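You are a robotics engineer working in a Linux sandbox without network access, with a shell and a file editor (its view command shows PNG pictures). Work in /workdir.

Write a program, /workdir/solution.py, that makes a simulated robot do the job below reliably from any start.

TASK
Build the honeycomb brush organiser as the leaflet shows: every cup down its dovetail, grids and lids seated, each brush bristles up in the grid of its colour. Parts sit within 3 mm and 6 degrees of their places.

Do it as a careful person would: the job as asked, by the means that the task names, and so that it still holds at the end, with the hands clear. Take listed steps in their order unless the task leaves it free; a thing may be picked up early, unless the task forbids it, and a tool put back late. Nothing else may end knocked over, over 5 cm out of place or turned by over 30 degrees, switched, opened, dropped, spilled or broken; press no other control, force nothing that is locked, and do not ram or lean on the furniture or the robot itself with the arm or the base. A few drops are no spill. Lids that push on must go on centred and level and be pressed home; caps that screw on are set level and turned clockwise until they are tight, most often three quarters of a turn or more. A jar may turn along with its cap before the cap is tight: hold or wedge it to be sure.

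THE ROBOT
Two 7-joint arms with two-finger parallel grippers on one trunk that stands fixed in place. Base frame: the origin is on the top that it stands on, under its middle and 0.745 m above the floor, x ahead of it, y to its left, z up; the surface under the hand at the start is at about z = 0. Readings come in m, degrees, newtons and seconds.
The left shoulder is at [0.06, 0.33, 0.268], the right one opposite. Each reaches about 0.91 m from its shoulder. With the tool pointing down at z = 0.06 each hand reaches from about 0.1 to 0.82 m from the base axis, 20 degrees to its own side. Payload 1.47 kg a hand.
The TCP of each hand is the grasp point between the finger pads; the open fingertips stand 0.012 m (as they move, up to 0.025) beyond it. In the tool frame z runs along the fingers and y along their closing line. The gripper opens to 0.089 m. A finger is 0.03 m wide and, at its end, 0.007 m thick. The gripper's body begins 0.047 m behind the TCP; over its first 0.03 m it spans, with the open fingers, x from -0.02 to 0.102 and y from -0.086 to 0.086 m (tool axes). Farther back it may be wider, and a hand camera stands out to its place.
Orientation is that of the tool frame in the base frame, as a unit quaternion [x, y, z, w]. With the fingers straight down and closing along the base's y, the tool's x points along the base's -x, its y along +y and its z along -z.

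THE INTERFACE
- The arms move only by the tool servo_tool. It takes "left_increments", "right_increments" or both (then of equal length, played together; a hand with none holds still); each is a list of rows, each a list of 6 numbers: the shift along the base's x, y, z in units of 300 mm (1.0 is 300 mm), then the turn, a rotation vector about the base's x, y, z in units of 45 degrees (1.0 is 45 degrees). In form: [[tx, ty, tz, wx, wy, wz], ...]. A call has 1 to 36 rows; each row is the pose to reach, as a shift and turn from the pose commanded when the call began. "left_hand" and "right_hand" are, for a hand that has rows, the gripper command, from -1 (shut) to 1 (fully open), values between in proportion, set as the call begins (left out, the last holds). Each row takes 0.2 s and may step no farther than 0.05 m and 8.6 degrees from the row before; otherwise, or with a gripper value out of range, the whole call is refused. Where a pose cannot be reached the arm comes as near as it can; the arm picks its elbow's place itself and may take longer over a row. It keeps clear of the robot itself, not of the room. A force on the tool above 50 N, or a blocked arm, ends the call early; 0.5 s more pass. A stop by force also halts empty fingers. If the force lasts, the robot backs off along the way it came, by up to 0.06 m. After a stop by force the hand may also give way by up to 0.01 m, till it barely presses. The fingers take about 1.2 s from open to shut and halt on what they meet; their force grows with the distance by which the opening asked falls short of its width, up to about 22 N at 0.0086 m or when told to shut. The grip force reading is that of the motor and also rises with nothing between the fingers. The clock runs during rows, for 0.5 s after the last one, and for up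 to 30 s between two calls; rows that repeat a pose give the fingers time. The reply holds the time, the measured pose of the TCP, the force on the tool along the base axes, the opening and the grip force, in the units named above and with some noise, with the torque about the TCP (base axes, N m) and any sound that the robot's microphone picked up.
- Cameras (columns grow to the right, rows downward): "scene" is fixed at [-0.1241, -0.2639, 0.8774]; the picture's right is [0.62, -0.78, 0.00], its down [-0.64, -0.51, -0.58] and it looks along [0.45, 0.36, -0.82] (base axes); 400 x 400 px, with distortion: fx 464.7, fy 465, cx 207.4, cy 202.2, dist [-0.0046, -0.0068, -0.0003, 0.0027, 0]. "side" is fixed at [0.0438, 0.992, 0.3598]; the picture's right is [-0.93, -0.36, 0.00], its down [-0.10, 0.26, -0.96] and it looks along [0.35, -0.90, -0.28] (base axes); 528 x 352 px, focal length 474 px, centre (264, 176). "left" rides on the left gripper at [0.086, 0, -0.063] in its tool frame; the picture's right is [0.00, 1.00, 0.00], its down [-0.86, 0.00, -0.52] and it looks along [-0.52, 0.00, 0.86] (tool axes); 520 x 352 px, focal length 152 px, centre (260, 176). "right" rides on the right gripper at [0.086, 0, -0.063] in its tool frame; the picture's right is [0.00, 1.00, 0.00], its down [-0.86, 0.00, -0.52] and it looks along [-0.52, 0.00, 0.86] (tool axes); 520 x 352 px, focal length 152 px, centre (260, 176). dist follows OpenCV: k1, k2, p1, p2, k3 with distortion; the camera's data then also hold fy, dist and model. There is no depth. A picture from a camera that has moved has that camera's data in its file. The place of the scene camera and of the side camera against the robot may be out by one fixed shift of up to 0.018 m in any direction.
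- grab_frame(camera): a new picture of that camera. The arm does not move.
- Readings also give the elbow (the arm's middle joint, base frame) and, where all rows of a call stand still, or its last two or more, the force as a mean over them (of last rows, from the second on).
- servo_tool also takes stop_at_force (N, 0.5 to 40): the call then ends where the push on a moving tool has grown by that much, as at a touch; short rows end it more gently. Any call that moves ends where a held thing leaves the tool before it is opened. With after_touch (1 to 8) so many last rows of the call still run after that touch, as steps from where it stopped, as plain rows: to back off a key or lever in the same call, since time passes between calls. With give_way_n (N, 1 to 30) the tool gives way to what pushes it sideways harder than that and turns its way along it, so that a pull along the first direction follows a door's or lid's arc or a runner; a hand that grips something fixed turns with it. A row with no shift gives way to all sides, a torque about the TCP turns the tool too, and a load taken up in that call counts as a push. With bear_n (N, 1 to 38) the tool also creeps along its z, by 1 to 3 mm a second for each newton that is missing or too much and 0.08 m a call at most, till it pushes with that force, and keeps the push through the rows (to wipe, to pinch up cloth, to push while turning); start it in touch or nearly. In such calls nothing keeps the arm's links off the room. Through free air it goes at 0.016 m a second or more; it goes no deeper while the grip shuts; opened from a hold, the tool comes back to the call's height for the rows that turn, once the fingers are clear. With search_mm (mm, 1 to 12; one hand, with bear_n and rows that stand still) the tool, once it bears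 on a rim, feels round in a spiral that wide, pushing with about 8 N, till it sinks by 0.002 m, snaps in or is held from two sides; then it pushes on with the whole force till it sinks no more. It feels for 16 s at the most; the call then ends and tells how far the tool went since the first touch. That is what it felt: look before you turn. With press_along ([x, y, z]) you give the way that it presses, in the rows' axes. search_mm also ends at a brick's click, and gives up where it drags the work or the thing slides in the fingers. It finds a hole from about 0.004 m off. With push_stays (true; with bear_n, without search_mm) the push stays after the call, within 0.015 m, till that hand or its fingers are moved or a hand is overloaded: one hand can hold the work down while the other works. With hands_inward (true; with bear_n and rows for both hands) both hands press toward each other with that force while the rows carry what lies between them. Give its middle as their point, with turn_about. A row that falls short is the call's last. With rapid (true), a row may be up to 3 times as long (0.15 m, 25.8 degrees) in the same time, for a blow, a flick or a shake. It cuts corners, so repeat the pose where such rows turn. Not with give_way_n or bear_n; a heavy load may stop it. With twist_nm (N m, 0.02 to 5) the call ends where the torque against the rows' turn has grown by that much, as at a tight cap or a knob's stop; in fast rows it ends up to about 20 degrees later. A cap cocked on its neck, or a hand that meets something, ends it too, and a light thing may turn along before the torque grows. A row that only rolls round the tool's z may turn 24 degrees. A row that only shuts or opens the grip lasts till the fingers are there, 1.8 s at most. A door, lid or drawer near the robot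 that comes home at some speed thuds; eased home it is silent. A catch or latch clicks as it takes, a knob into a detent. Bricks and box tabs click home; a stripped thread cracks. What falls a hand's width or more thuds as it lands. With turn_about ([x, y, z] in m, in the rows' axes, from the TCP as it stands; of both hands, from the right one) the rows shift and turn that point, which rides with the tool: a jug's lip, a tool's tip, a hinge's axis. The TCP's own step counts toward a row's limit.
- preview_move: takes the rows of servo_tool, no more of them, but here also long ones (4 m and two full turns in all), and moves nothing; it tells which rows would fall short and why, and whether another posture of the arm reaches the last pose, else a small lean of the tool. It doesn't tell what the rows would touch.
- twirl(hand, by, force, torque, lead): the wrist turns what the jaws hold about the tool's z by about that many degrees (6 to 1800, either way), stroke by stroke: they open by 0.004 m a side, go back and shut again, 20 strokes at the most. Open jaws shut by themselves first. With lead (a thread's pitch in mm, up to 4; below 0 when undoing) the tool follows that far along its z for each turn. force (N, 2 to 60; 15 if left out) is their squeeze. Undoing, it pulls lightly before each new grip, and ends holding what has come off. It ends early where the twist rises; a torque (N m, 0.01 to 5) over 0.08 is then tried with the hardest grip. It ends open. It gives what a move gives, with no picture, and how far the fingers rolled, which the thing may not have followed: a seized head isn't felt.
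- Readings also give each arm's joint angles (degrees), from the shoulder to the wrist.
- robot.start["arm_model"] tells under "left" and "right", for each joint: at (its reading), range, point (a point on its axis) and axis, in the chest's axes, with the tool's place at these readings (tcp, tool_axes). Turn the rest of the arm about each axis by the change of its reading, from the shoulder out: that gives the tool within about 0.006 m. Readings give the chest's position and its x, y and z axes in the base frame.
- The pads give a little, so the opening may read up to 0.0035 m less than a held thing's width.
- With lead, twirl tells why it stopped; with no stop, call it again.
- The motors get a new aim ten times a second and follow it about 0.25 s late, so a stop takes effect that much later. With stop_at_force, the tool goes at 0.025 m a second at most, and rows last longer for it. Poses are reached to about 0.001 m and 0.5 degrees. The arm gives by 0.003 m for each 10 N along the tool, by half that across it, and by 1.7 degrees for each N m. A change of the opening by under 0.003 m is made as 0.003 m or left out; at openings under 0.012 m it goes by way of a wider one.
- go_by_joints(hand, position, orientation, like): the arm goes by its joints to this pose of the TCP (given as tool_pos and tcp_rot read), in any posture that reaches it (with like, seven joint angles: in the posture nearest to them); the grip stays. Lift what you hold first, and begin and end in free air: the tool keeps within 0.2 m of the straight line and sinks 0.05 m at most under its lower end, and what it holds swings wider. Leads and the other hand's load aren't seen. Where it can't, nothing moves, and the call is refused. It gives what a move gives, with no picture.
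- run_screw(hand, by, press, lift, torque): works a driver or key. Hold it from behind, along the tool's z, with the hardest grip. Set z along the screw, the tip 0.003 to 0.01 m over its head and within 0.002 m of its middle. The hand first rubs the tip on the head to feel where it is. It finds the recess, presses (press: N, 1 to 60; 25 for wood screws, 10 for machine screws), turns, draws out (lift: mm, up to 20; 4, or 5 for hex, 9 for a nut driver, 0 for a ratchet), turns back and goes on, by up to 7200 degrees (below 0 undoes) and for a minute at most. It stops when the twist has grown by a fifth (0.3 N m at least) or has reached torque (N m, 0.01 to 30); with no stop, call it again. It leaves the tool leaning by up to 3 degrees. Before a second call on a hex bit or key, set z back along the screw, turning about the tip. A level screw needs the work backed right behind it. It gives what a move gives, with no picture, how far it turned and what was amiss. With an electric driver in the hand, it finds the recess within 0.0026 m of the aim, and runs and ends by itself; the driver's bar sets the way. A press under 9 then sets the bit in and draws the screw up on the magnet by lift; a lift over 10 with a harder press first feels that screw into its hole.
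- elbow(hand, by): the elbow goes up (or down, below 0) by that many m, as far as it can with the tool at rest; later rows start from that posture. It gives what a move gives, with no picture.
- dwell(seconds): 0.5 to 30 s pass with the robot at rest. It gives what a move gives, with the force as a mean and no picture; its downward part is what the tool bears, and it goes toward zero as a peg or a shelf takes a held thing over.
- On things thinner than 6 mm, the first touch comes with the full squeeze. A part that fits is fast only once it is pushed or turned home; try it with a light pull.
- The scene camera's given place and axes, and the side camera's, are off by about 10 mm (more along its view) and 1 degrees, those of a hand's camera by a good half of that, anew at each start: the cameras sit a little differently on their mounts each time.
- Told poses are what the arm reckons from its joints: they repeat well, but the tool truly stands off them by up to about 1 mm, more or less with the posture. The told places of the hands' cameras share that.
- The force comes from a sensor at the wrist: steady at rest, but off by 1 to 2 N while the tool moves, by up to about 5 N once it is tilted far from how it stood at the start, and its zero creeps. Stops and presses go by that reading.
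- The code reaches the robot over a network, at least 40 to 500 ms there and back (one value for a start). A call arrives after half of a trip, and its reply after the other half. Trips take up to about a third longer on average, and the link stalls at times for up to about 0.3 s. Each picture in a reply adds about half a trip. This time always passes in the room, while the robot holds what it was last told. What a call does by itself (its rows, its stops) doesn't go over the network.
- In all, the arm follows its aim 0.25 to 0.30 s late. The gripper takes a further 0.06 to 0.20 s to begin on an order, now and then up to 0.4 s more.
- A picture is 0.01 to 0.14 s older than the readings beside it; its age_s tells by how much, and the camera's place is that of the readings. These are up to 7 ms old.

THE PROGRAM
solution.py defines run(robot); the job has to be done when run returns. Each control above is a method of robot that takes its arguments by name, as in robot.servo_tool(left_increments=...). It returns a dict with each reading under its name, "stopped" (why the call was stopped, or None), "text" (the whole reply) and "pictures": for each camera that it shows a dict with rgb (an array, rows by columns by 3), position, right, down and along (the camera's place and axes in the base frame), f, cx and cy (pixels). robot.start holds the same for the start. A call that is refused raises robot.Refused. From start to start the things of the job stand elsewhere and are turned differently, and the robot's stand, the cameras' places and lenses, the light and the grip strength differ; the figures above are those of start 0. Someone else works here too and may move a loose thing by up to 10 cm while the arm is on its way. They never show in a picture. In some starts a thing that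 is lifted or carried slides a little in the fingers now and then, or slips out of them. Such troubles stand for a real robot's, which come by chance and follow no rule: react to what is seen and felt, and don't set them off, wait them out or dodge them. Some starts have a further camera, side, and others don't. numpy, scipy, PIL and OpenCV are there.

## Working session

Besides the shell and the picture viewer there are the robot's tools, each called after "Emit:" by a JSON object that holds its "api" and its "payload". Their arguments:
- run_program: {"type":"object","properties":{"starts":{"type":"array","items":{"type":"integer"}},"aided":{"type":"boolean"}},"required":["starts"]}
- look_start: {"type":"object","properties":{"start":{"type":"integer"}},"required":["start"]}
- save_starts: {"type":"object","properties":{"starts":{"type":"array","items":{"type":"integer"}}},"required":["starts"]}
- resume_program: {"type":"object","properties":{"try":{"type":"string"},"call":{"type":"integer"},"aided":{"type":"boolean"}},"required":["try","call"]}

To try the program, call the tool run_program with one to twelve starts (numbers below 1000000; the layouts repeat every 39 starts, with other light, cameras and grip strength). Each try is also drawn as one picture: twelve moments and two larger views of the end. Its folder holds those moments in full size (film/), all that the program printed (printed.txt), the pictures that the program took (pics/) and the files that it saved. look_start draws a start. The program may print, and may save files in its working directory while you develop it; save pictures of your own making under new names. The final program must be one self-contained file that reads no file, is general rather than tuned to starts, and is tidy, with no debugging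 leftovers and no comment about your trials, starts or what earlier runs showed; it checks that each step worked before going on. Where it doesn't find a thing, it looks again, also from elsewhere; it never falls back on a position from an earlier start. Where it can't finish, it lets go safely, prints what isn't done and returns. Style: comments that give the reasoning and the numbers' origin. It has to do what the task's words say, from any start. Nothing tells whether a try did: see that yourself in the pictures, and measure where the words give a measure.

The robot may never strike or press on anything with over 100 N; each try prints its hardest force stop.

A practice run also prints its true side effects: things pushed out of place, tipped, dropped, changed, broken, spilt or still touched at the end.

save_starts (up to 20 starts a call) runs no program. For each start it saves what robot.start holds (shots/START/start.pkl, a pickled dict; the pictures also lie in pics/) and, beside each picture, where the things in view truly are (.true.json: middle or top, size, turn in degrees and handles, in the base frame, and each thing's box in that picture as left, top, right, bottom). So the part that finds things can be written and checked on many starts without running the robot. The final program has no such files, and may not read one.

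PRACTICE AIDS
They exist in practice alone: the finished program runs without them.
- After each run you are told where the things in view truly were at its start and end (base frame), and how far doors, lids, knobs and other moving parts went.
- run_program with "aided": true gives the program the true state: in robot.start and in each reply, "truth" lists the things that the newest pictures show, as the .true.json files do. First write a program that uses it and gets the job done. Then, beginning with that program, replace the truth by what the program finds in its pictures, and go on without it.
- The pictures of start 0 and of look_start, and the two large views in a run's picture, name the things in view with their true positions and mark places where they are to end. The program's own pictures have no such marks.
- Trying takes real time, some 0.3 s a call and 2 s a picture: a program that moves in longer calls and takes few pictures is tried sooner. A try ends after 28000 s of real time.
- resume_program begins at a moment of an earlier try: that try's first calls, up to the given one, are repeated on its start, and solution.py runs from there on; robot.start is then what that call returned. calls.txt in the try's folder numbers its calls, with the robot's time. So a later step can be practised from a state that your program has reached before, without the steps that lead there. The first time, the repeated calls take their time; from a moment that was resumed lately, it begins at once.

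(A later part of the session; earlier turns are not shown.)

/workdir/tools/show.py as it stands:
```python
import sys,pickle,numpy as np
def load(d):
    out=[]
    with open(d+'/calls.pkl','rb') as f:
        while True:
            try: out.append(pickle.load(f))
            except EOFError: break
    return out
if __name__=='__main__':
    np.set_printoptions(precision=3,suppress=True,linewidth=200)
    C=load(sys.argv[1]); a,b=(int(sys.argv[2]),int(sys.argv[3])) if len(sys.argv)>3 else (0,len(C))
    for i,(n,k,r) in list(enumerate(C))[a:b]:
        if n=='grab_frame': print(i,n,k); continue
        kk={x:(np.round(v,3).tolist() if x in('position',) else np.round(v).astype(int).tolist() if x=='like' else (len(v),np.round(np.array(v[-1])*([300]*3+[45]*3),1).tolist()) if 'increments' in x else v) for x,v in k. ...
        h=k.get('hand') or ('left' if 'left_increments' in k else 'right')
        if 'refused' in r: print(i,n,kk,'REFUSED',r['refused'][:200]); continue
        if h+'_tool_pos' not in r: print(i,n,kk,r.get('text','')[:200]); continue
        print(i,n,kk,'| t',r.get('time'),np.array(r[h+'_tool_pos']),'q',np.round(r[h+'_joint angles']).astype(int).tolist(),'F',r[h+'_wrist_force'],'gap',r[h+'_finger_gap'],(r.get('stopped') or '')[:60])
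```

```bash
cd /workdir && cat src_bak_033/a_geometry.py src_bak_033/c_vision.py
```

```text
"""Builds the honeycomb brush organiser in the leaflet's order: tall, medium and low cups, lids and grids, brushes.

The hand cameras do all the seeing. Each is calibrated on the stand's hub, and things are found by laying their
shapes over the edges in its pictures. A held part and its place are measured in the same picture, the part is
lowered by touch, and its seat is checked in a new picture. A part that has been moved or has slipped is looked
for again; one that lies on its side is first set up on a free spot of the table.
"""
import contextlib
import copy
import functools
import itertools

import cv2
import numpy as np
from scipy import ndimage, optimize, spatial
from scipy.sparse import csgraph
from scipy.spatial.transform import Rotation

# ----------------------------------------------------------------------------
# Poses: 4 x 4 matrices, lengths in metres, angles in degrees.
# ----------------------------------------------------------------------------
UP = np.array([0.0, 0.0, 1.0])


def wrap(angle, period=360.0):
    return (angle + period / 2) % period - period / 2


def unit(vector):
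    return np.asarray(vector, float) / max(np.linalg.norm(vector), 1e-12)


def heading(angle):
    return np.array([np.cos(np.radians(angle)), np.sin(np.radians(angle)), 0.0])


def bearing(vector):
    return np.degrees(np.arctan2(vector[1], vector[0]))


def angle_between(a, b):
    return np.degrees(np.arccos(np.clip(unit(a) @ unit(b), -1, 1)))


def rotation(rotvec):
    return cv2.Rodrigues(np.radians(np.asarray(rotvec, float)))[0]


def rotvec_of(matrix):
    return Rotation.from_matrix(matrix[:3, :3]).as_rotvec(degrees=True)


def pose(place=(0, 0, 0), turn=None):
    matrix = np.eye(4)
    matrix[:3, 3] = place
    if turn is not None:
        matrix[:3, :3] = turn
    return matrix


def shift(x=0.0, y=0.0, z=0.0):
    return pose((x, y, z))


def spin(x=0.0, y=0.0, z=0.0):
    return pose(turn=rotation((x, y, z)))


def nudge(six):
    """A small motion: three shifts in millimetres, then a rotation vector."""
    return pose(np.asarray(six[:3]) / 1000, rotation(six[3:6]))


def lifted(matrix, height):
    return shift(z=height) @ matrix


def inverse(matrix):
    return np.linalg.inv(matrix)


def apply(matrix, points):
    return np.asarray(points) @ matrix[:3, :3].T + matrix[:3, 3]


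def gap_between(a, b):
    """Distance and angle from one pose to another."""
    cosine = (np.trace(a[:3, :3].T @ b[:3, :3]) - 1) / 2
    return np.linalg.norm(a[:3, 3] - b[:3, 3]), np.degrees(np.arccos(np.clip(cosine, -1, 1)))


def turn_onto(a, b):
    """The shortest rotation that takes direction a to direction b."""
    axis = np.cross(a, b)
    if np.linalg.norm(axis) < 1e-9:
        axis = np.cross(a, [0.6, 0.8, 0.0] if abs(unit(a)[2]) > 0.5 else UP)
    return rotation(unit(axis) * angle_between(a, b))


def tilt_of(matrix):
    return angle_between(matrix[:3, 2], UP)


def lies(matrix):
    return 40 < tilt_of(matrix) < 140


def yaw_of(matrix):
    """The heading of a thing's x axis once the thing is stood upright."""
    return bearing(turn_onto(matrix[:3, 2], UP) @ matrix[:3, 0])


def upright(place, yaw):
    return pose(place, rotation((0, 0, yaw)))


# ----------------------------------------------------------------------------
# Vision: a thing is found by laying its shape over the edges in the pictures.
# ----------------------------------------------------------------------------
# Colours against the table's white, in logarithms so that shade changes only the last trait:
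# the range of hue (0 is red, 90 blue), of its strength, and of lightness.
ANY = (-180, 180)
PALETTE = {"pink": ((-35, 18), (0.13, 2), ANY), "tan": ((-75, -45), (0.1, 0.42), ANY),
           "green": ((-168, -95), (0.08, 2), ANY), "purple": ((15, 80), (0.18, 2), ANY),
           "copper": ((-66, -35), (0.3, 2), ANY), "warm": ((-75, -25), (0.12, 2), ANY),
           "white": (ANY, (0, 0.1), (-0.85, 2)), "dark grey": (ANY, (0, 0.2), (-4, -0.35)),
           "black": (ANY, (0, 0.35), (-4, -0.8))}


def with_even_blur(rgb):
    """A picture smoothed against grain, or sharpened, to a blur of 0.75 pixels; lenses range from 0.3 to 1.1.

    Its own blur shows in how much a further one flattens its strongest edges.
    """
    rgb = np.float32(rgb)
    fine, coarse = (np.hypot(*np.gradient(cv2.GaussianBlur(rgb.mean(axis=2), (0, 0), blur))) for blur in (0.5, 1.5))
    crest = (coarse >= np.percentile(coarse, 98)) & (coarse >= 0.97 * ndimage.maximum_filter(coarse, 3))
    ratio = max(1.3, np.median(ndimage.maximum_filter(fine, 3)[crest] / (coarse[crest] + 1e-6)))
    excess = max(0, (1.5 ** 2 - (0.5 * ratio) ** 2) / (ratio ** 2 - 1)) - 0.75 ** 2
    soft = cv2.GaussianBlur(rgb, (0, 0), np.sqrt(abs(excess)) + 1e-3)
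    return soft if excess < 0 else np.maximum(2 * rgb - soft, 0)


class View:
    """One picture of a hand camera."""

    def __init__(self, picture, arm):
        axes = np.array([picture["right"], picture["down"], picture["along"]]).T
        self.told = pose(picture["position"], Rotation.from_matrix(axes).as_matrix())
        self.tool = self.told @ inverse(MOUNT)
        self.arm, self.hand = arm, hand_shape(arm.gap)
        self.rgb = np.ascontiguousarray(picture["rgb"], np.uint8)
        self.focal = float(picture["f"])
        self.centre = np.array([picture["cx"], picture["cy"]]) - 0.5   # pixel middles lie on whole numbers
        self.size = np.array(self.rgb.shape[1::-1])
        self.fields, self.blur = {}, None

    @property
    def camera(self):
        return self.told @ self.arm.camera_error

    @property
    def tones(self):
        """The picture for finding edges; the root makes those in shade count like those in light."""
        return self.cached("tones", lambda: 16 * np.sqrt(with_even_blur(self.rgb) + 8))

    def cached(self, key, make):
        if key not in self.fields:
            self.fields[key] = make()
        return self.fields[key]

    def pixels(self, points):
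        """Where points, given in the camera's frame, lie in the picture."""
        return points[..., :2] / np.maximum(points[..., 2:], 1e-3) * self.focal + self.centre

    def shows(self, points, others=()):
        """Which points of the room are in the picture, hidden neither by the hand nor by others."""
        camera = self.camera
        local = apply(inverse(camera), points)
        spots = self.pixels(local)
        clear = (local[:, 2] > 0.02) & np.all((spots > 3) & (spots < self.size - 4), axis=1)
        for shape, place in [(self.hand, self.tool), *others]:
            if not clear.any():
                break
            back = inverse(place)
            eye, ends = apply(back, camera[:3, 3]), apply(back, points[clear])
            rays = ends - eye
            share = np.clip(rays @ (shape.middle - eye) / (rays * rays).sum(axis=1), 0, 1)
            if np.linalg.norm(eye + rays * share[:, None] - shape.middle, axis=1).min() < shape.reach:
                clear[clear] = ~shape.hides(eye, ends)
        return clear

    def tones_at(self, points):
        spots = self.pixels(apply(inverse(self.camera), points))
        return cv2.remap(self.tones, np.float32(spots[None]), None, cv2.INTER_LINEAR, borderMode=cv2.BORDER_REPLICATE)[0]

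    def visible_edges(self, shape, place, others=()):
        marks = shape.edges(apply(inverse(place), self.camera[:3, 3]))
        return marks[self.shows(apply(place, marks[:, :3]), [(shape, place), *others])]

    def match(self, marks, to_camera, span):
        """Look across each mark, span pixels either way, for the picture's edge.

        Gives the edge's offset, how clear it is (0 to 1), the mark's weight, and how the
        offset changes with the twelve numbers of to_camera.
        """
        points = apply(to_camera, marks[:, :3])
        spots = self.pixels(points)
        along = self.pixels(points + marks[:, 3:6] @ to_camera[:3, :3].T * 1e-3) - spots
        scale = np.linalg.norm(along, axis=1) + 1e-9
        along /= scale[:, None]
        across = along[:, ::-1] * (1, -1)
        steps = np.arange(-span - 1, span + 1.01, 0.5)
        line = spots[:, None] + across[:, None] * steps[:, None]
        profile = sum(cv2.remap(self.tones, (line + k * along[:, None]).astype(np.float32), None, cv2.INTER_CUBIC,
                                borderMode=cv2.BORDER_REPLICATE) for k in (-1, 0, 1)) / 3
        slope = np.linalg.norm(profile[:, 2:] - profile[:, :-2], axis=2)
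        before, here, after = slope[:, :-2], slope[:, 1:-1], slope[:, 2:]
        offsets = steps[2:-2] + 0.25 * (after - before) / np.maximum(2 * here - before - after, 1e-6)
        # Grain alone gives slopes of about 2 a pixel; an edge counts half at 6.
        clarity = ((here >= before) & (here > after)) * here ** 2 / (here ** 2 + 6.0 ** 2)
        best = np.arange(len(marks)), (clarity * np.exp(-2 * (steps[2:-2] / span) ** 2)).argmax(axis=1)
        depth = np.maximum(points[:, 2:], 1e-3)
        rate = np.hstack([across, -(across * points[:, :2]).sum(axis=1, keepdims=True) / depth]) * self.focal / depth
        rate = rate[:, :, None] * np.hstack([marks[:, :3], np.ones((len(marks), 1))])[:, None]
        # Marks are about 4 mm apart: those that crowd closer than 3 pixels share their weight.
        weight = marks[:, 6] * np.minimum(1, scale * 4 / 3)
        return np.where(clarity[best] > 0, offsets[best], 0), clarity[best], weight, rate.reshape(-1, 12)

    def edge_field(self, blur):
        """Edge directions, as doubled angles so that dark to light equals light to dark, spread by blur."""
        def make():
            dx, dy = (cv2.Sobel(self.tones, cv2.CV_32F, *order, scale=1 / 8) for order in ((1, 0), (0, 1)))
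            power = (dx * dx + dy * dy).sum(axis=2) + 6.0 ** 2
            field = np.dstack([(dy * dy - dx * dx).sum(axis=2) / power, -2 * (dx * dy).sum(axis=2) / power])
            field = cv2.GaussianBlur(field * self.open_part()[..., None], (0, 0), blur)
            return np.dstack([field, self.open_part()])
        if blur != self.blur:       # at 2 MB apiece, only the last one asked for is kept
            self.fields["edges"], self.blur = make(), blur
        return self.fields["edges"]

    def open_part(self):
        """1 where the picture shows the room and 0 where it shows the hand."""
        def make():
            spots = np.dstack(np.meshgrid(np.arange(1.5, self.size[0], 4), np.arange(1.5, self.size[1], 4)))
            rays = np.dstack([(spots - self.centre) / self.focal, np.ones(spots.shape[:2])]).reshape(-1, 3)
            lens = MOUNT @ self.arm.camera_error
            hidden = self.hand.hides(lens[:3, 3], apply(lens, rays)).reshape(spots.shape[:2])
            hidden = ndimage.binary_dilation(hidden)
            return cv2.resize(np.uint8(~hidden), tuple(self.size), interpolation=cv2.INTER_NEAREST)
        return self.cached("open", make)

    def colours(self):
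        """For each pixel, one bit for each colour of the palette that it has; -1 on the hand."""
        def classify():
            pixels = self.rgb[self.open_part() > 0][::7].astype(np.float32) + 1
            grey = pixels[pixels.max(axis=1) < 1.3 * pixels.min(axis=1)]
            grey = grey if len(grey) > 100 else pixels
            level = grey.sum(axis=1)
            white = np.median(grey[level >= np.percentile(level, 60)], axis=0)     # the table
            red, green, blue = cv2.split(np.log(cv2.GaussianBlur(self.rgb / white, (0, 0), 0.7) + 0.03))
            traits = (np.degrees(np.arctan2(blue - green, red - green)), np.hypot(blue - green, red - green),
                      (red + green + blue) / 3)
            bits = sum(np.all([(low <= trait) & (trait <= high) for trait, (low, high) in zip(traits, bounds)], axis=0) * 2 ** k
                       for k, bounds in enumerate(PALETTE.values()))
            return np.int16(np.where(self.open_part(), bits, -1))
        return self.cached("colours", classify)

    def colour_votes(self, points, colour):
        """At points of the room: 1 where the picture has the colour, -1 where it has not, 0 on the hand or outside."""
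        back = np.float32(inverse(self.camera))
        x, y, z = back[:3, :3] @ np.asarray(points, np.float32).reshape(-1, 3).T + back[:3, 3:]
        scale = self.focal / np.maximum(z, 1e-3)
        column, row = (np.int32(np.rint(offset * scale + centre)) for offset, centre in zip((x, y), np.float32(self.centre)))
        within = (column >= 0) & (column < self.size[0]) & (row >= 0) & (row < self.size[1])
        bits = self.colours()[row * within, column * within]
        votes = 2 * (bits >> list(PALETTE).index(colour) & 1) - 1
        return (votes * (within & (bits >= 0))).reshape(np.shape(points)[:-1])

    def nearness(self, points):
        """How much this view counts at the points: less and less beyond 0.2 m."""
        rays = np.float32(points - self.camera[:3, 3])
        return np.minimum(1, 0.2 ** 2 / np.einsum("...i,...i", rays, rays)) ** 1.5


class Fit:
    """How a shape lies over the pictures: its pose, the share of its visible edges that the
    pictures bear out, and how much of it was visible (in marks)."""

    def __init__(self, place, support, seen):
        self.pose, self.support, self.seen = place, support, seen


def adjust(terms, slack, spans):
    """Least squares on the distances from marks to the pictures' edges.

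    terms: (view, marks, function from the unknowns to the marks' frame in the camera's)
    slack: how far each unknown is expected to lie from 0
    spans: how many pixels far to look for edges, round by round
    """
    unknowns, steps = np.zeros(len(slack)), np.eye(len(slack)) * 0.01
    prior = np.diag(0.5 / np.square(slack))     # edges are good to about 0.7 pixels, as neighbours err alike
    terms = [term for term in terms if len(term[1])]
    for span in spans if terms else ():
        rows = []
        for view, marks, frame in terms:
            now = frame(unknowns)
            offset, clarity, weight, rate = view.match(marks, now, span)
            change = np.array([(frame(unknowns + step) - now)[:3].ravel() for step in steps]).T / 0.01
            rows.append(np.column_stack([offset, clarity * weight, rate @ change]))
        rows = np.vstack(rows)
        offset, weight, jacobian, move = rows[:, 0], rows[:, 1], rows[:, 2:], np.zeros(len(slack))
        for _ in range(4):
            robust = weight / (1 + ((offset - jacobian @ move) / (0.25 * span)) ** 2)
            move = np.linalg.solve(jacobian.T @ (jacobian * robust[:, None]) + prior,
                                   jacobian.T @ (robust * offset) - prior @ unknowns)
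        unknowns = unknowns + move
    return unknowns


def judge(shape, place, views, others=(), edges=None):
    borne = seen = 0.0
    for view in views:
        marks = view.visible_edges(shape, place, others) if edges is None else edges(view)
        if len(marks):
            offset, clarity, weight, _ = view.match(marks, inverse(view.camera) @ place, 2)
            borne += (weight * clarity * np.exp(-(offset / 0.8) ** 2)).sum()
            seen += weight.sum()
    return Fit(place, borne / max(seen, 1e-6), seen)


# Slack in millimetres and degrees along and about a thing's own axes.
FREE = (8, 8, 8, 10, 10, 10)
ON_TABLE = (8, 8, 0.01, 0.01, 0.01, 8)
WIDE, NARROW = (5, 4, 3, 2, 2, 1.5), (3, 2, 1.5, 1.5)


def refine(shape, place, views, others=(), slack=FREE, spans=WIDE, pivot=None):
    """Settle a rough pose onto the pictures' edges. The slack counts from pivot, a pose in the shape's frame."""
    pivot = shift(*shape.middle) if pivot is None else pivot
    start, back = place @ pivot, inverse(pivot)
    terms = [(view, view.visible_edges(shape, place, others),
              lambda x, first=inverse(view.camera) @ start: first @ nudge(x) @ back) for view in views]
    return judge(shape, start @ nudge(adjust(terms, slack, spans)) @ back, views, others)


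def sweep(view, marks, places, blur):
    """Lay marks, already turned, at many places of the room: the same marks at all, or its own at each.

    Gives for each place the agreement with the picture's edges and the weight of the marks in sight.
    """
    back, marks = np.float32(inverse(view.camera)), np.float32(marks)
    points, along = (marks[..., k:k + 3] @ back[:3, :3].T for k in (0, 3))
    origins = apply(back, np.float32(places))
    x, y, z = (origins[:, k, None] + points[..., k] for k in range(3))
    z = np.maximum(z, 1e-3)
    x, y = x / z, y / z
    dx, dy = along[..., 0] - x * along[..., 2], along[..., 1] - y * along[..., 2]
    centre = np.float32(view.centre)
    found = cv2.remap(view.edge_field(blur), x * view.focal + centre[0], y * view.focal + centre[1], cv2.INTER_LINEAR)
    agreement = (found[..., 0] * (dx * dx - dy * dy) + found[..., 1] * 2 * dx * dy) / (dx * dx + dy * dy + 1e-6)
    return (agreement * marks[..., 6]).sum(axis=1), (found[..., 2] * marks[..., 6]).sum(axis=1)


def search(marks_for, turns, places, views, blur=1.5):
    """Try every turn at every place; give each place's best score and the turn that has it.

    marks_for(view, turn) gives the marks to try, about the point that is to lie at the place.
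    Views count the more the nearer they are and the more of the marks they show.
    """
    scores = np.zeros((len(turns), len(places)), np.float32)
    nearness = [view.nearness(places) for view in views]
    for row, turn in zip(scores, turns):
        total = np.full(len(places), 2.0, np.float32)     # keeps a few stray marks from scoring high
        for view, near in zip(views, nearness):
            marks = marks_for(view, turn)
            if len(marks) and near.max() > 0.05:
                marks = np.hstack([marks[:, :3] @ turn.T, marks[:, 3:6] @ turn.T, marks[:, 6:]])
                agreement, weight = sweep(view, marks, places, blur)
                row += agreement * near
                total += weight * near
        row /= total
    return scores.max(axis=0), scores.argmax(axis=0)


def lattice(low, high, step):
    axes = [np.linspace(a, b, int(round((b - a) / step)) + 1) for a, b in zip(low, high)]
    return np.array(np.meshgrid(*axes)).reshape(3, -1).T


def peaks(scores, places, apart, most):
    """Indices of the best places that lie at least apart from each other."""
    scores, found = scores.copy(), []
    while len(found) < most and scores.max(initial=0) > 0:
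        found.append(scores.argmax())
        scores[np.linalg.norm(places - places[found[-1]], axis=1) < apart] = 0
    return found
```

```bash
cd /workdir && cat src/d_arm.py && sed -n 1,110p src/e_finding.py && grep -n "MOUNT" src/*.py
```

```text
# ----------------------------------------------------------------------------
# The arms.
# ----------------------------------------------------------------------------
class Setback(Exception):
    """A step did not work; the job looks again and tries anew."""


class Unreachable(Setback):
    """The arm cannot get there in the posture chosen."""


class Blocked(Unreachable):
    """The arm has met something on its way."""


def hand_pose(place, camera_side, pitch=0.0):
    """The tool pointing down, its camera toward the heading camera_side; pitch lifts the camera's side."""
    return pose(place, rotation((0, 0, camera_side)) @ rotation((180, 0, 0)) @ rotation((0, pitch, 0)))


def between(a, b, share):
    return pose(a[:3, 3] + (b[:3, 3] - a[:3, 3]) * share,
                rotation(rotvec_of(b[:3, :3] @ a[:3, :3].T) * share) @ a[:3, :3])


class Arm:
    def __init__(self, robot, name):
        self.robot, self.name = robot, name
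        model = robot.start["arm_model"][name]
        chest = pose(robot.start["chest position"], np.array(robot.start["chest axes"]).T)
        self.zero, self.limits = np.array(model["at"]), np.array(model["range"])
        self.points = apply(chest, model["point"])
        self.axes = np.array([unit(chest[:3, :3] @ axis) for axis in model["axis"]])
        self.home = chest @ pose(model["tcp"], Rotation.from_matrix(np.array(model["tool_axes"]).T).as_matrix())
        self.shoulder = self.points[0]
        self.held = self.grasp = None
        self.take(robot.start)
        self.correct(np.eye(4), 0.0)

    def correct(self, camera_error, height_error):
        """Allow for how the camera sits on its mount, and for the hand's being higher than the arm tells."""
        self.camera_error, self.height_error = camera_error, height_error
        self.aim = self.tool

    @property
    def tool(self):
        return lifted(self.told, self.height_error)

    def take(self, reply):
        self.told = pose(reply[self.name + "_tool_pos"], Rotation.from_quat(reply[self.name + "_tcp_rot"]).as_matrix())
        self.joints = np.array(reply[self.name + "_joint angles"], float)
        self.gap = reply[self.name + "_finger_gap"]
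        self.force = np.array(reply[self.name + "_wrist_force"]) #DEV
        return reply["stopped"]

    # Kinematics, used to choose postures and to foresee where the links pass.
    def forward(self, joints):
        """The tool's pose, and a point on each joint's axis with that axis."""
        turn, offset, points, axes = np.eye(3), np.zeros(3), [], []
        for point, axis, angle in zip(self.points, self.axes, joints - self.zero):
            points.append(turn @ point + offset)
            axes.append(turn @ axis)
            turn = turn @ rotation(axis * angle)
            offset = points[-1] - turn @ point
        return pose(offset, turn) @ self.home, np.array(points), np.array(axes)

    def links(self, joints):
        """The tool's pose, and points along the middle of foot and upper arm, and of forearm and wrist."""
        tool, points, axes = self.forward(joints)
        forearm = points[4] + axes[4] * (axes[4] @ (points[3] - points[4]))
        return (tool, np.vstack([np.linspace(self.shoulder * (1, 1, 0), self.shoulder, 8), np.linspace(*points[1:3], 8)]),
                np.vstack([points[3], np.linspace(forearm, points[4], 8), tool[:3, 3] - np.outer((0.2, 0.25), tool[:3, 2])]))

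    def solve(self, goal, joints):
        """Joint angles near the given ones that reach goal, with the third (the elbow's swing) kept."""
        joints, free = np.array(joints, float), [0, 1, 3, 4, 5, 6]
        for _ in range(25):
            tool, points, axes = self.forward(joints)
            turn = cv2.Rodrigues(goal[:3, :3] @ tool[:3, :3].T)[0].ravel()
            error = np.concatenate([goal[:3, 3] - tool[:3, 3], 0.2 * turn])     # a radian counts as 0.2 m
            if np.linalg.norm(error) < 3e-4:
                return joints
            jacobian = np.vstack([np.cross(axes, tool[:3, 3] - points).T, 0.2 * axes.T])[:, free]
            step = np.degrees(jacobian.T @ np.linalg.solve(jacobian @ jacobian.T + 1e-5 * np.eye(6), error))
            joints[free] += step * min(1, 30 / np.abs(step).max())
        return None

    def allows(self, joints):
        return (joints is not None and np.all(joints > self.limits[:, 0] + 4) and np.all(joints < self.limits[:, 1] - 4)
                and joints[3] > 35)     # the elbow well short of straight

    @property
    def turned_over(self):
        return self.joints[5] < 0

    def postures(self, goal, over=False):
        """Postures that reach goal, elbow up first, then swung aside. With the wrist turned over,
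        the arm reaches closest to its own foot."""
        wrist = goal[:3, 3] - 0.247 * goal[:3, 2] - self.shoulder
        if np.linalg.norm(wrist) > 0.72:
            return
        sense, out = np.sign(self.axes[0, 2]), bearing(wrist)
        roll = -sense * (bearing(turn_onto(goal[:3, 2], -UP) @ goal[:3, 0]) - out)
        for swing in (45, -45, 20, -20) if over else (0, 25, -25, 55, -55):
            joints = self.solve(goal, [sense * out, -20, swing, 130, 180 * over, 70 - 140 * over, roll + 180 * over])
            if joints is not None and self.allows(wrap(joints)) and wrap(joints[5]) * (1 - 2 * over) > 12:
                yield wrap(joints)

    # Motion.
    def rows(self, poses):
        return [[*((p[:3, 3] - self.aim[:3, 3]) / 0.3), *(rotvec_of(p[:3, :3] @ self.aim[:3, :3].T) / 45)]
                for p in poses]

    def servo(self, poses, **options):
        try:
            stopped = self.take(self.robot.servo_tool(**{self.name + "_increments": self.rows(poses)}, **options))
        except self.robot.Refused as refusal:
            raise Setback("the %s hand's move was refused: %s" % (self.name, refusal))
        # After a stop, or short of its aim, the robot counts the next rows from about where the tool is.
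        distance, angle = gap_between(self.tool, poses[-1])
        self.aim = self.tool if stopped or distance > 0.002 or angle > 1.5 else poses[-1]
        return stopped

    def line(self, goal, speed):
        distance, angle = gap_between(self.aim, goal)
        count = int(np.clip(np.ceil(max(distance / (0.2 * speed), angle / 7)), 1, 35))
        return [between(self.aim, goal, k / count) for k in range(1, count + 1)]

    def glide(self, goal, speed=0.15):
        """Go straight through free air and come to rest."""
        for _ in range(3):
            if self.servo(self.line(goal, speed) + [goal]):
                raise Setback("the %s hand was stopped on its way" % self.name)
            if self.aim is goal:
                return
        raise Unreachable("the %s hand falls short of its goal" % self.name)

    def settle(self, goal):
        """Go to a goal close by, and make good what the tool rests off it."""
        for _ in range(2):
            if gap_between(self.tool, goal)[0] > 0.0004:
                self.aim = self.tool
                self.glide(goal, 0.03)

    def probe(self, goal, force, speed=0.025, **options):
        """Go straight until the push has grown by force. Gives the distance left to go."""
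        start = self.aim
        if self.servo(self.line(goal, speed), stop_at_force=force, **options) and not options:
            # After a touch the next rows count from the line, as far along as the tool got.
            way = goal[:3, 3] - start[:3, 3]
            self.aim = between(start, goal, (self.tool[:3, 3] - start[:3, 3]) @ way / (way @ way))
        return gap_between(self.tool, goal)[0]

    def can_follow(self, poses):
        return "would fall short" not in self.robot.preview_move(**{self.name + "_increments": self.rows(poses)})["text"]

    def swing(self, goal, joints, splits=2):
        """Go by the joints into a chosen posture; if the robot finds no way, in two halves."""
        position = goal[:3, 3] - UP * self.height_error
        try:
            reply = self.robot.go_by_joints(hand=self.name, position=position.tolist(), like=joints.tolist(),
                                            orientation=Rotation.from_matrix(goal[:3, :3]).as_quat().tolist())
        except self.robot.Refused as refusal:
            if not splits:
                raise Unreachable("the %s arm cannot swing there: %s" % (self.name, refusal))
            halfway = (self.joints + joints) / 2
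            self.swing(self.forward(halfway)[0], halfway, splits - 1)
            return self.swing(goal, joints, splits - 1)
        stopped = self.take(reply)
        self.aim = self.tool if stopped or gap_between(self.tool, goal)[0] > 0.003 else goal
        if stopped and "left the tool" in stopped:
            raise Setback("the %s hand has lost its part" % self.name)
        if stopped:
            raise Blocked("the %s arm was stopped in its swing" % self.name)

    def set_gap(self, width):
        self.servo([self.aim], **{self.name + "_hand": float(np.clip(2 * width / FULL_OPENING - 1, -1, 1))})

    def look(self):
        # The tool rests up to 1 mm off its aim. Counting the next rows from where it is cancels that.
        self.aim = self.tool
        return View(self.robot.grab_frame(camera=self.name)["pictures"][self.name], self)


# ----------------------------------------------------------------------------
# Finding the stand, and on it the true place of a hand's camera.
# ----------------------------------------------------------------------------
STAND = SHAPES["stand"]
HUB_MARKS = STAND.marks[STAND.marks[:, 2] > HUB_TOP - 1e-4]
SIXTH_TURNS = [rotation((0, 0, yaw)) for yaw in range(0, 60, 10)]
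# The support of a true fit lies between 0.45 and 0.9. That of a false one is about 0.25, and up to 0.5 as a search's best.
REFUTED, PLAUSIBLE, FOUND = 0.35, 0.4, 0.55
GLINT = {"warm": 0.65, "copper": 0.75}      # knobs and ferrules glint, and show their colour in only this share of views


def like_turn(place, model, period=60):
    """Of a symmetric thing's equal poses, the one turned most like the model."""
    turn = bearing(place[:3, :3].T @ model[:3, 0])
    return place @ spin(z=turn - wrap(turn, period))


def find_stand(views, middle, radius, others=(), slack=(8, 8, 8, 1, 1, 8)):
    """The stand within radius of middle, or None. By default it may seem sunk or aslant, as it
    does to a camera that is not yet calibrated."""
    places = lattice((-radius, -radius, 0), (radius, radius, 0), 0.0025) + (*middle[:2], 0)
    scores, turns = search(lambda view, turn: HUB_MARKS, SIXTH_TURNS, places, views, 1.0)
    fits = [refine(STAND, pose(places[k], SIXTH_TURNS[turns[k]]), views, others, slack, WIDE + NARROW)
            for k in peaks(scores, places, 0.015, 2 + int(radius / 0.02))]
    return max((fit for fit in fits if fit.support > FOUND and fit.seen > 30), key=lambda fit: fit.support, default=None)


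def find_moved(shape, place, views, others):
    """The stand with what is built on it, within 0.12 m and 60 degrees of place; or None."""
    places = lattice((-0.12, -0.12, 0), (0.12, 0.12, 0), 0.003) + place[:3, 3]
    turns = [rotation((0, 0, yaw)) @ place[:3, :3] for yaw in range(-60, 61, 5)]
    marks = shape.edges(UP)
    marks = marks[(marks[:, 2] > 0.05) & (np.abs(marks[:, 5]) < 0.1) & ~shape.hides(UP, marks[:, :3])]     # the rims
    scores, best = search(lambda view, turn: marks[::len(marks) // 200 + 1], turns, places, views, 1.0)
    fits = [refine(shape, pose(places[k], turns[best[k]]), views, others, ON_TABLE) for k in peaks(scores, places, 0.015, 6)]
    return max((fit for fit in fits if fit.support > FOUND - 0.1), key=lambda fit: fit.support, default=None)


def hand_alone(views):
    """A camera's pictures in one, each pixel at its brightest: the black fingers stay, and the room washes out."""
    blend = copy.copy(views[0])
    blend.rgb, blend.fields = np.max([view.rgb for view in views], axis=0), {}
    return blend


def calibrate(arm, sightings, stand, stand_slack):
    """Find how the camera sits on its mount from (view, the stand's pose by that view alone).

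    Gives the fit of the stand, which may shift and turn on the table by about stand_slack.
    """
    # The unknowns: the camera's shift and turn, with the mounts' stated scatter; the stand's; the error in the arm's height.
    slack = np.array([6, 6, 12, 0.7, 0.7, 0.7, stand_slack, stand_slack, stand_slack, 1.5])
    corners = np.array([(*corner, z) for corner in hexagon(FLAT)[::2] for z in (PLATE_TOP, HUB_TOP)])
    seen = [apply(inverse(view.camera) @ like_turn(place, stand), corners) for view, place in sightings]
    views = [view for view, _ in sightings]

    def moved(x):
        return stand @ nudge((x[6], x[7], 0, 0, 0, x[8]))

    def lens(view, x):
        return lifted(view.told @ nudge(x), x[9] / 1000)

    def misfit(x):
        gaps = [apply(lens(view, x), points) - apply(moved(x), corners) for view, points in zip(views, seen)]
        return np.concatenate([np.ravel(gaps) / 0.002, x / slack])

    # First make the single sightings agree, which brings the edges within reach; then fit the edges.
    rough = optimize.least_squares(misfit, np.zeros(len(slack)), loss="soft_l1").x
    # On the stand, 0.25 m off, a shift by 4 mm looks like a turn by 1 degree. The fingers, 0.1 m off, tell the two apart.
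    fingers = [(hand_alone(views), finger_outline(arm.gap), lambda x: inverse(MOUNT @ nudge(rough + x)))]
    for spans, near in ((WIDE, []), ((8, 6) + WIDE, fingers), (NARROW, fingers)):
        arm.correct(nudge(rough), rough[9] / 1000)
        terms = [(view, view.visible_edges(STAND, moved(rough)),
                  lambda x, view=view: inverse(lens(view, rough + x)) @ moved(rough + x)) for view in views]
        rough = rough + adjust(terms + near, slack, spans)
    arm.correct(nudge(rough), rough[9] / 1000)
    return judge(STAND, moved(rough), views)


# ----------------------------------------------------------------------------
# Finding the other things.
# ----------------------------------------------------------------------------
def nearest(views, point, most, within=0.42):
    """The views that have point in the picture from close by."""
    ranked = sorted(views, key=lambda view: -view.nearness(point))
    return [view for view in ranked if np.linalg.norm(view.camera[:3, 3] - point) < within
            and view.colour_votes(point, "white")][:most]


def find_leaflet(views):
    """The leaflet leans back by 30 degrees on an easel, somewhere along the back of the table."""
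    shape, places = SHAPES["leaflet"], lattice((0.42, 0.0, 0), (0.6, 0.44, 0), 0.004)
    turns = [rotation((0, 0, yaw)) @ rotation((0, 30, 0)) for yaw in range(-14, 15, 2)]
    scores, best = search(lambda view, turn: shape.marks[::2], turns, places, views)
    k = scores.argmax()
    fit = refine(shape, pose(places[k], turns[best[k]]), views, slack=(3, 3, 1, 0.3, 0.5, 1), pivot=np.eye(4))
    return fit if fit.support > 0.35 else None      # its thin lines bear less than a body's edges


def find_table_edge(views, start, end):
    """Where an edge of the table's top crosses the line from start to end, about square to it; or None."""
    places = lattice((*start, 0), (*end, 0), 0.004)
    marks = np.array([(0, y, 0, 0, 1, 0, 1) for y in np.arange(-0.1, 0.1, 0.004)])
    turns = [rotation((0, 0, bearing(places[-1] - places[0]) + yaw)) for yaw in range(-6, 7, 2)]
    scores, _ = search(lambda view, turn: marks, turns, places, views)
    return places[scores.argmax()] if scores.max() > 0.22 else None     # the wood's grain and soft shadows score less


src/b_shapes.py:280:MOUNT = pose((0.086, 0, -0.063), spin(y=-31.2)[:3, :3] @ spin(z=90)[:3, :3])    # the hand camera as told
src/c_vision.py:49:        return lifted(self.told @ inverse(MOUNT), self.arm.height_error)
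src/c_vision.py:136:            lens = MOUNT @ self.arm.camera_error
src/e_finding.py:72:    fingers = [(hand_alone(views), finger_outline(arm.gap), lambda x: inverse(MOUNT @ nudge(rough + x)))]
src/g_planner.py:339:            tool[:3, 3] = point * np.array([1, 1, 0]) + heading(side) * back + UP * height - tool[:3, :3] @ MOUNT[:3, 3]
```

```bash
cd /workdir && cat tools/lib.py; cat /tmp/cal7.py; cat /tmp/cal11.py; cat /tmp/cal12.py; cat /tmp/cal5.py
```

```text
import sys,glob,pickle,json,numpy as np,os
sys.path.insert(0,'/workdir/tools')
np.set_printoptions(precision=3,suppress=True,linewidth=200)
from show import load
for _f in sorted(glob.glob('/workdir/src/*.py')):
    exec(compile(open(_f).read(),_f,'exec'),globals())
class Fake:
    class Refused(Exception): pass
    def __init__(s,start): s.start=start
def replay(d):
    C=load(d); rb=Fake(C[0][2]); A={n:Arm(rb,n) for n in('left','right')}; V=[]
    for i,(n,k,r) in enumerate(C):
        if 'left_tool_pos' in r:
            for a in A.values(): a.take(r)
        for c,p in (r.get('pictures') or {}).items():
            if c in A: v=View(p,A[c]); v.n=i; V.append(v)
    return C,A,V
def ray(v,px):
    c=v.camera; return c[:3,3],c[:3,:3]@np.array([*((np.array(px)-v.centre)/v.focal),1])
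def tri(obs):
    M=np.zeros((3,3));b=np.zeros(3)
    for o,d in obs:
        d=d/np.linalg.norm(d);P=np.eye(3)-np.outer(d,d);M+=P;b+=P@o
    return np.linalg.solve(M,b)
def montage(ims,out,nc=3,s=1):
    ims=[cv2.resize(np.ascontiguousarray(i),None,fx=s,fy=s,interpolation=cv2.INTER_CUBIC) if s!=1 else i for i in ims]
    H=max(i.shape[0] for i in ims);W=max(i.shape[1] for i in ims)
    ims=[cv2.copyMakeBorder(i,0,H-i.shape[0],0,W-i.shape[1],0) for i in ims]
    nc=min(nc,len(ims))
    while len(ims)%nc: ims.append(ims[0]*0)
    cv2.imwrite(out,np.vstack([np.hstack(ims[k:k+nc]) for k in range(0,len(ims),nc)])[...,::-1])
def truth(start):
    return start['truth']
def draw(v,items,s=2,others=()):
    im=cv2.resize(v.rgb,None,fx=s,fy=s,interpolation=cv2.INTER_CUBIC)
    for k,(shape,T) in enumerate(items):
        m=v.visible_edges(shape,T,[o for o in items if o[1] is not T]+list(others))
        px=(v.pixels(apply(inverse(v.camera)@T,m[:,:3]))+.5)*s-.5
        for p in px: cv2.circle(im,(int(p[0]*16),int(p[1]*16)),12,((255,0,0),(0,200,255),(255,255,0),(0,255,0))[k%4],-1,cv2.LINE_AA,4)
    return im
def survey(s,d=None,verbose=False):
    C,A,V=replay(d or f'runs/006_start{s}')
    S=np.array([t for t in C[0][2]['truth'] if 'stand' in t['name']][0]['centre'])*[1,1,0]
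    stand=None
    for a in A.values():
        sg=[]
        for v in V:
            if v.arm is a and np.linalg.norm((v.camera[:3,3]-S)[:2])<.2:
                f=find_stand([v],S,.02)
                if f: sg.append((v,f.pose))
        first=stand is None
        if first: stand=upright(np.mean([p[:3,3] for _,p in sg],0)*[1,1,0],yaw_of(sg[0][1]))
        f=calibrate(a,sg,stand,10 if first else .7)
        if verbose: print(s,a.name,len(sg),'sup %.2f'%f.support,(f.pose[:3,3]-S)*1000,a.camera_error[:3,3]*1000,rotvec_of(a.camera_error))
        if first: stand=f.pose
    return C,A,V,stand
NAMES={'tall':'tall','medium':'medium','low':'low','lid':'lid','black brush grid':'black grid','purple brush grid':'purple grid','black eye':'black brush','purple cheek':'purple brush','stand':'stand'}
def kind_of(t): return [v for k,v in NAMES.items() if k in t['name']][0]
def compare(W,tr,verbose=True):
    bad=0
    for t in tr:
        k=kind_of(t); c=[th for th in W.of_kind(k)]
        if not c: print('   MISSING',k); bad+=1; continue
        def cen(th): return apply(th.pose,(.003 if k in CUPS else 0,0,th.shape.middle[2]))
        th=min(c,key=lambda th:np.linalg.norm(cen(th)-t['centre'])); e=(cen(th)-t['centre'])*1000
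        per={'lid':60,'stand':60}.get(k,120 if 'grid' in k else 360)
        dy=wrap(bearing(th.pose[:3,0])-t['yaw']-(180 if k in CUPS else 0),per) if k not in BRUSHES else 0
        flag=np.linalg.norm(e)>2.5 or abs(dy)>4 or abs(tilt_of(th.pose)-t['tilt'])>3
        bad+=flag
        if flag or verbose: print('  ','!!' if flag else '  ',k,e.round(1),'yaw %.0f tilt %.0f/%d'%(dy,tilt_of(th.pose),t['tilt']),th.votes.round(0) if k in CUPS else '')
    return bad
def resurvey(d,upto=None):
    """calibrated views of a job's run"""
    C,A,V=replay(d); S=np.array([t for t in C[0][2]['truth'] if 'stand' in t['name']][0]['centre'])*[1,1,0] if 'truth' in C[0][2] else None
    import re
    for l in open(d+('/log.txt' if os.path.exists(d+'/log.txt') else '/printed.txt')):
        m=re.search(r'calibrated (\w+) .*\((.*) y(.*) t0\) d\((.*)\|(.*)\)',l)
        if m:
            A[m[1]].camera_error=nudge([*map(float,m[4].split()),*map(float,m[5].split())])
            h=re.search(r'height (\S+)',l); A[m[1]].height_error=float(h[1])/1000 if h else 0.
            if m[1]=='left': stand=like_turn(upright([*map(float,m[2].split())],float(m[3])),spin(z=-90))
    t=0
    for i,(n,k,r) in enumerate(C):
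        t=r.get('time',t)
        for v in V:
            if v.n==i: v.t=t
    return C,A,[v for v in V if v.n>0],stand
def job_at(d,t):
    """the job's state at the last picture before time t"""
    C=load(d); J=Job(Fake(C[0][2])); last=None
    for n,k,r in C:
        if r.get('time',0)>t: break
        if 'left_tool_pos' in r:
            for a in J.arms: a.take(r); a.aim=a.tool
        if 'snap' in r: last=(k['camera'],r['snap']); [a for a in J.arms if a.name==k['camera']][0].camera_error=r['snap']['err']
    name,s=last; W=J.world; J.busy=arm=[a for a in J.arms if a.name==name][0]
    for k,p,b in s['things']:
        th=W.add(k,p); th.built=b; th.votes-=30; th.votes[0,0]=0
        if k=='stand': W.stand=th
    J.steps=leaflet_steps(W.stand)
    for sl in J.slots():
        if sl.base.thing:
            c=[th for th in W.of_kind(sl.kind) if th.built and not th.slot and np.linalg.norm((th.pose-sl.pose)[:3,3])<.007]
            if c: sl.seat(c[0])
    if s['held']:
        arm.held=W.add(s['held'],arm.tool@inverse(s['grasp'])); g=min(GRASPS[s['held']],key=lambda g:np.abs(g.tool-s['grasp']).sum())
        arm.grasp=copy.copy(g); arm.grasp.tool,arm.grasp.taken=s['grasp'],s['taken']
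    W.place_rack(); W.wall=0.744
    return J
def why(P,arm,thing,place,grasp,gap,space,over):
    tool=place@grasp.tool; backed=tool@shift(z=-grasp.stand_off)
    if lowest(tool, grasp.width) < np.clip(apply(place, thing.shape.skin)[:, 2].min(), 0, BOARD_TOP): return 'low'
    room=min(space.round_hand(s,gap,.007) for s in [tool, between(tool, backed, 0.5), backed, lifted(tool, 0.02), lifted(tool, 0.05), lifted(backed, 0.04)])
    poses=[tool, backed, P.above(tool, gap, space, load_of(thing, grasp)), P.above(lifted(backed, 0.04), gap, space)]
    o=[]
    for j in arm.postures(poses[0],over):
        ch=[arm.solve(g,j) for g in poses]
        o.append('j%d:'%j[2]+'/'.join('lim' if not arm.allows(l) else 'str' if l[3]<=42 else '%.0f'%(1000*P.body_slack(arm,l,gap,space)) for l in ch))
    return 'room %.1f %s'%(room*1000,' '.join(o))
from lib import *
import lib
w=float(sys.argv[1])
def fo(g):
    m=finger_outline(g); m[:,6]*=w; return m
lib.finger_outline=fo
rows=[]; out={}
for f in sorted(glob.glob('/tmp/calcache/*.pkl')):
    rec=pickle.load(open(f,'rb')); rb=Fake(rec['start']); stand=None
    for n,r in rec['arms'].items():
        a=Arm(rb,n); a.gap=r['gap']; V=[View(p,a) for p in r['pics']]; sg=[(V[i],p) for i,p in r['sg']]
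        a.camera_error=r['err']; old=judge(STAND,r['stand'],[v for v,_ in sg]).support; a.camera_error=np.eye(4)
        st=upright(np.median([p[:3,3] for _,p in sg],0)*[1,1,0],yaw_of(sg[-1][1])) if stand is None else stand
        fit=calibrate(a,sg,st,10 if stand is None else .7)
        if stand is None: stand=fit.pose
        v=hand_alone(V); m=finger_outline(a.gap)
        e=adjust([(v,m,lambda x:inverse(MOUNT@a.camera_error@nudge((*x,0,0,0))))],np.array([20,20,20.]),(8,6,4,3,2,2,1.5))
        ch=inverse(r['err'])@a.camera_error; out[rec['d'],n]=(r['err'],a.camera_error,a.height_error)
        rows.append([fit.support-old,*e,*(ch[:3,3]*1000),*rotvec_of(ch),*((fit.pose-r['stand'])[:2,3]*1000),*rotvec_of(a.camera_error),a.height_error*1000])
        if np.abs(e).max()>.7 or abs(a.height_error)>.0015 or fit.support<old-.03:
            print(rec['d'][5:].ljust(16),n[0],len(sg),'%.2f>%.2f'%(old,fit.support),'finger resid',e.round(1),'change',(ch[:3,3]*1000).round(1),rotvec_of(ch).round(2),'h %.1f'%(a.height_error*1000))
R=np.array(rows); print('mean',R.mean(0).round(2)); print('std ',R.std(0).round(2)); print('height l',R[::2,-1].round(1),'\nheight r',R[1::2,-1].round(1))
pickle.dump(out,open('/tmp/newcal.pkl','wb'))
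from lib import *
import lib
lib.log=lambda *a:None
cal=pickle.load(open('/tmp/newcal.pkl','rb')); tot={0:[],1:[]}
for d in ['runs/033_start477127','runs/029_start65','runs/031_start126','runs/029_start56','runs/033_start17627','runs/033_start362148','runs/029_start49','runs/031_start110','runs/027_start24','runs/033_start516377']:
    C,A,V,stand=resurvey(d); res={}; prev=None; sights=[]
    for v in V:
        s=C[v.n][2].get('snap')
        if not s: continue
        if s['held'] in CUPS+COVERS and prev is not None and not prev[1]['held'] and prev[0].arm is v.arm:
            a=v.arm; k=s['held']; old,new,h=cal[d,a.name]
            i=max(j for j in range(prev[0].n,v.n) if C[j][1].get(a.name+'_hand')==-1); r=C[i][2]
            T=pose(r[a.name+'_tool_pos'],Rotation.from_quat(r[a.name+'_tcp_rot']).as_matrix())
            for m,(E,hh) in enumerate(((old,0),(new,h))):
                a.correct(E,hh); v.fields={}; prev[0].fields={}
                # the part as the last sighting shows it, hence as it is taken
                P=refine(fitting_shape(k),T@inverse(s['taken']),[prev[0]],(),(3,3,2,3,3,4)).pose
                held=inverse(lifted(T,hh))@P; held[1,3]=inverse(s['taken'])[1,3]; held[:3,:3]=inverse(s['taken'])[:3,:3]
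                f,slid=fit_held(SHAPES[k],v,inverse(held),5 if k in COVERS else .7)
                res.setdefault((a.name,m),[]).append([*((inverse(v.tool)@f.pose-held)[:3,3]*1000),f.support])
        prev=(v,s)
    for n in('left','right'):
        if (n,0) in res: print(d[5:].ljust(16),n[0],len(res[n,0]),'old',np.median(res[n,0],0).round(2),'new',np.median(res[n,1],0).round(2),flush=True)
    del C,V
from lib import *
def D(p,src,c):
    cam=pose(p['position'],Rotation.from_matrix(np.array([p['right'],p['down'],p['along']]).T).as_matrix())
    T=pose(src[c+'_tool_pos'],Rotation.from_quat(src[c+'_tcp_rot']).as_matrix())
    d=inverse(T)@cam@inverse(MOUNT); return [*((inverse(T)@cam-MOUNT)[:3,3]*1000),*rotvec_of(d)]
rows={'left':[],'right':[]}; mounts={}
for f in sorted(glob.glob('/tmp/calcache/*.pkl')):
    d='runs/'+os.path.basename(f)[:-4]; R={'left':[],'right':[]}
    with open(d+'/calls.pkl','rb') as fh:
        n,k,st=pickle.load(fh); last=st
        while len(R['right'])<9:
            n,k,r=pickle.load(fh)
            if n=='grab_frame': c=k['camera']; R[c].append(D(r['pictures'][c],last,c))
            if 'left_tool_pos' in r: last=r
    for c in R:
        s=np.array(D(st['pictures'][c],st,c)); m=np.mean(R[c],0); rows[c].append([*m,*(s-m)])
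        mounts[d,c]=s
        if np.abs(m[:3]-np.median(np.array(rows[c])[:,:3],0)).max()>.8: print(d,c,m.round(2),s.round(2))
for c in rows: R=np.array(rows[c]); print(c,'median',np.median(R,0).round(2),'\n  std',R.std(0).round(2))
pickle.dump(mounts,open('/tmp/mounts.pkl','wb'))
print(st['left_tool_pos'],st['left_tcp_rot'],st['right_tool_pos'],st['right_tcp_rot'],last['left_tcp_rot'])
from lib import *
data=[]
for f in sorted(glob.glob('/tmp/calcache/*.pkl')):
    rec=pickle.load(open(f,'rb')); rb=Fake(rec['start'])
    for n,r in rec['arms'].items():
        if n!='left': continue
        a=Arm(rb,n); a.gap=r['gap']; a.camera_error=r['err']
        v=View(dict(r['pics'][0],rgb=np.max([p['rgb'] for p in r['pics']],0)),a)
        data.append((rec['d'][5:],n,v,r['held'],r['nheld']))
def mk(za,zb,x,yi,yo,yc):
    za,zb,x,yi,yo,yc=np.array([za,zb,x,yi,yo,yc])/1000; s=Shape(); g=0.0445
    for k in(-1,1):
        s.line((.015,yc+k*(g+.002),za),(.015,yc+k*(g+.007),za),3)
        s.line((-.011,yc+k*(g+yi),zb),(.011,yc+k*(g+yi),zb),5)
        s.line((-x,yc+k*(g+yi),zb-.038),(-x,yc+k*(g+yi),zb-.006),8)
        s.line((.015,yc+k*(g+yo),za-.012),(.015,yc+k*(g+yo),za-.002),3)
    return np.array(s.marks)
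for name,marks,p in(('z,yi,yo,yc',lambda p:mk(p[0],p[0],15,p[1],p[2],p[3]),[10,.1,7,.9]),('za,zb,x,yo,yc',lambda p:mk(p[0],p[1],p[2],0,p[3],p[4]),[10,10,15,7,.9]),('z,x,yi,yo,yc',lambda p:mk(p[0],p[0],p[1],p[2],p[3],p[4]),[10,15,.1,7,.9])):
    def offs(p,span):
        m=marks(p); return np.array([v.match(m,inverse(MOUNT@v.arm.camera_error),span)[0] for _,_,v,_,_ in data])
    def px(p):
        m=marks(p); out=[]
        for _,_,v,_,_ in data:
            T=inverse(MOUNT@v.arm.camera_error); P=apply(T,m[:,:3]); s=v.pixels(P); al=v.pixels(P+m[:,3:6]@T[:3,:3].T*1e-3)-s; al/=np.linalg.norm(al,axis=1,keepdims=True)
            out.append((s,al[:,::-1]*(1,-1)))
        return np.array(out)
    p=np.array(p,float)
    for span in(7,5,5):
        o=offs(p,span); b=px(p)
        def res(q): return (((px(q)[:,0]-b[:,0])*b[:,1]).sum(-1)-o).ravel()
        p=optimize.least_squares(res,p,loss='soft_l1',f_scale=.7,diff_step=1e-3,x_scale=1).x
    print(name,p); o=offs(p,5); print(np.median(o,0).round(1).reshape(2,-1))
```

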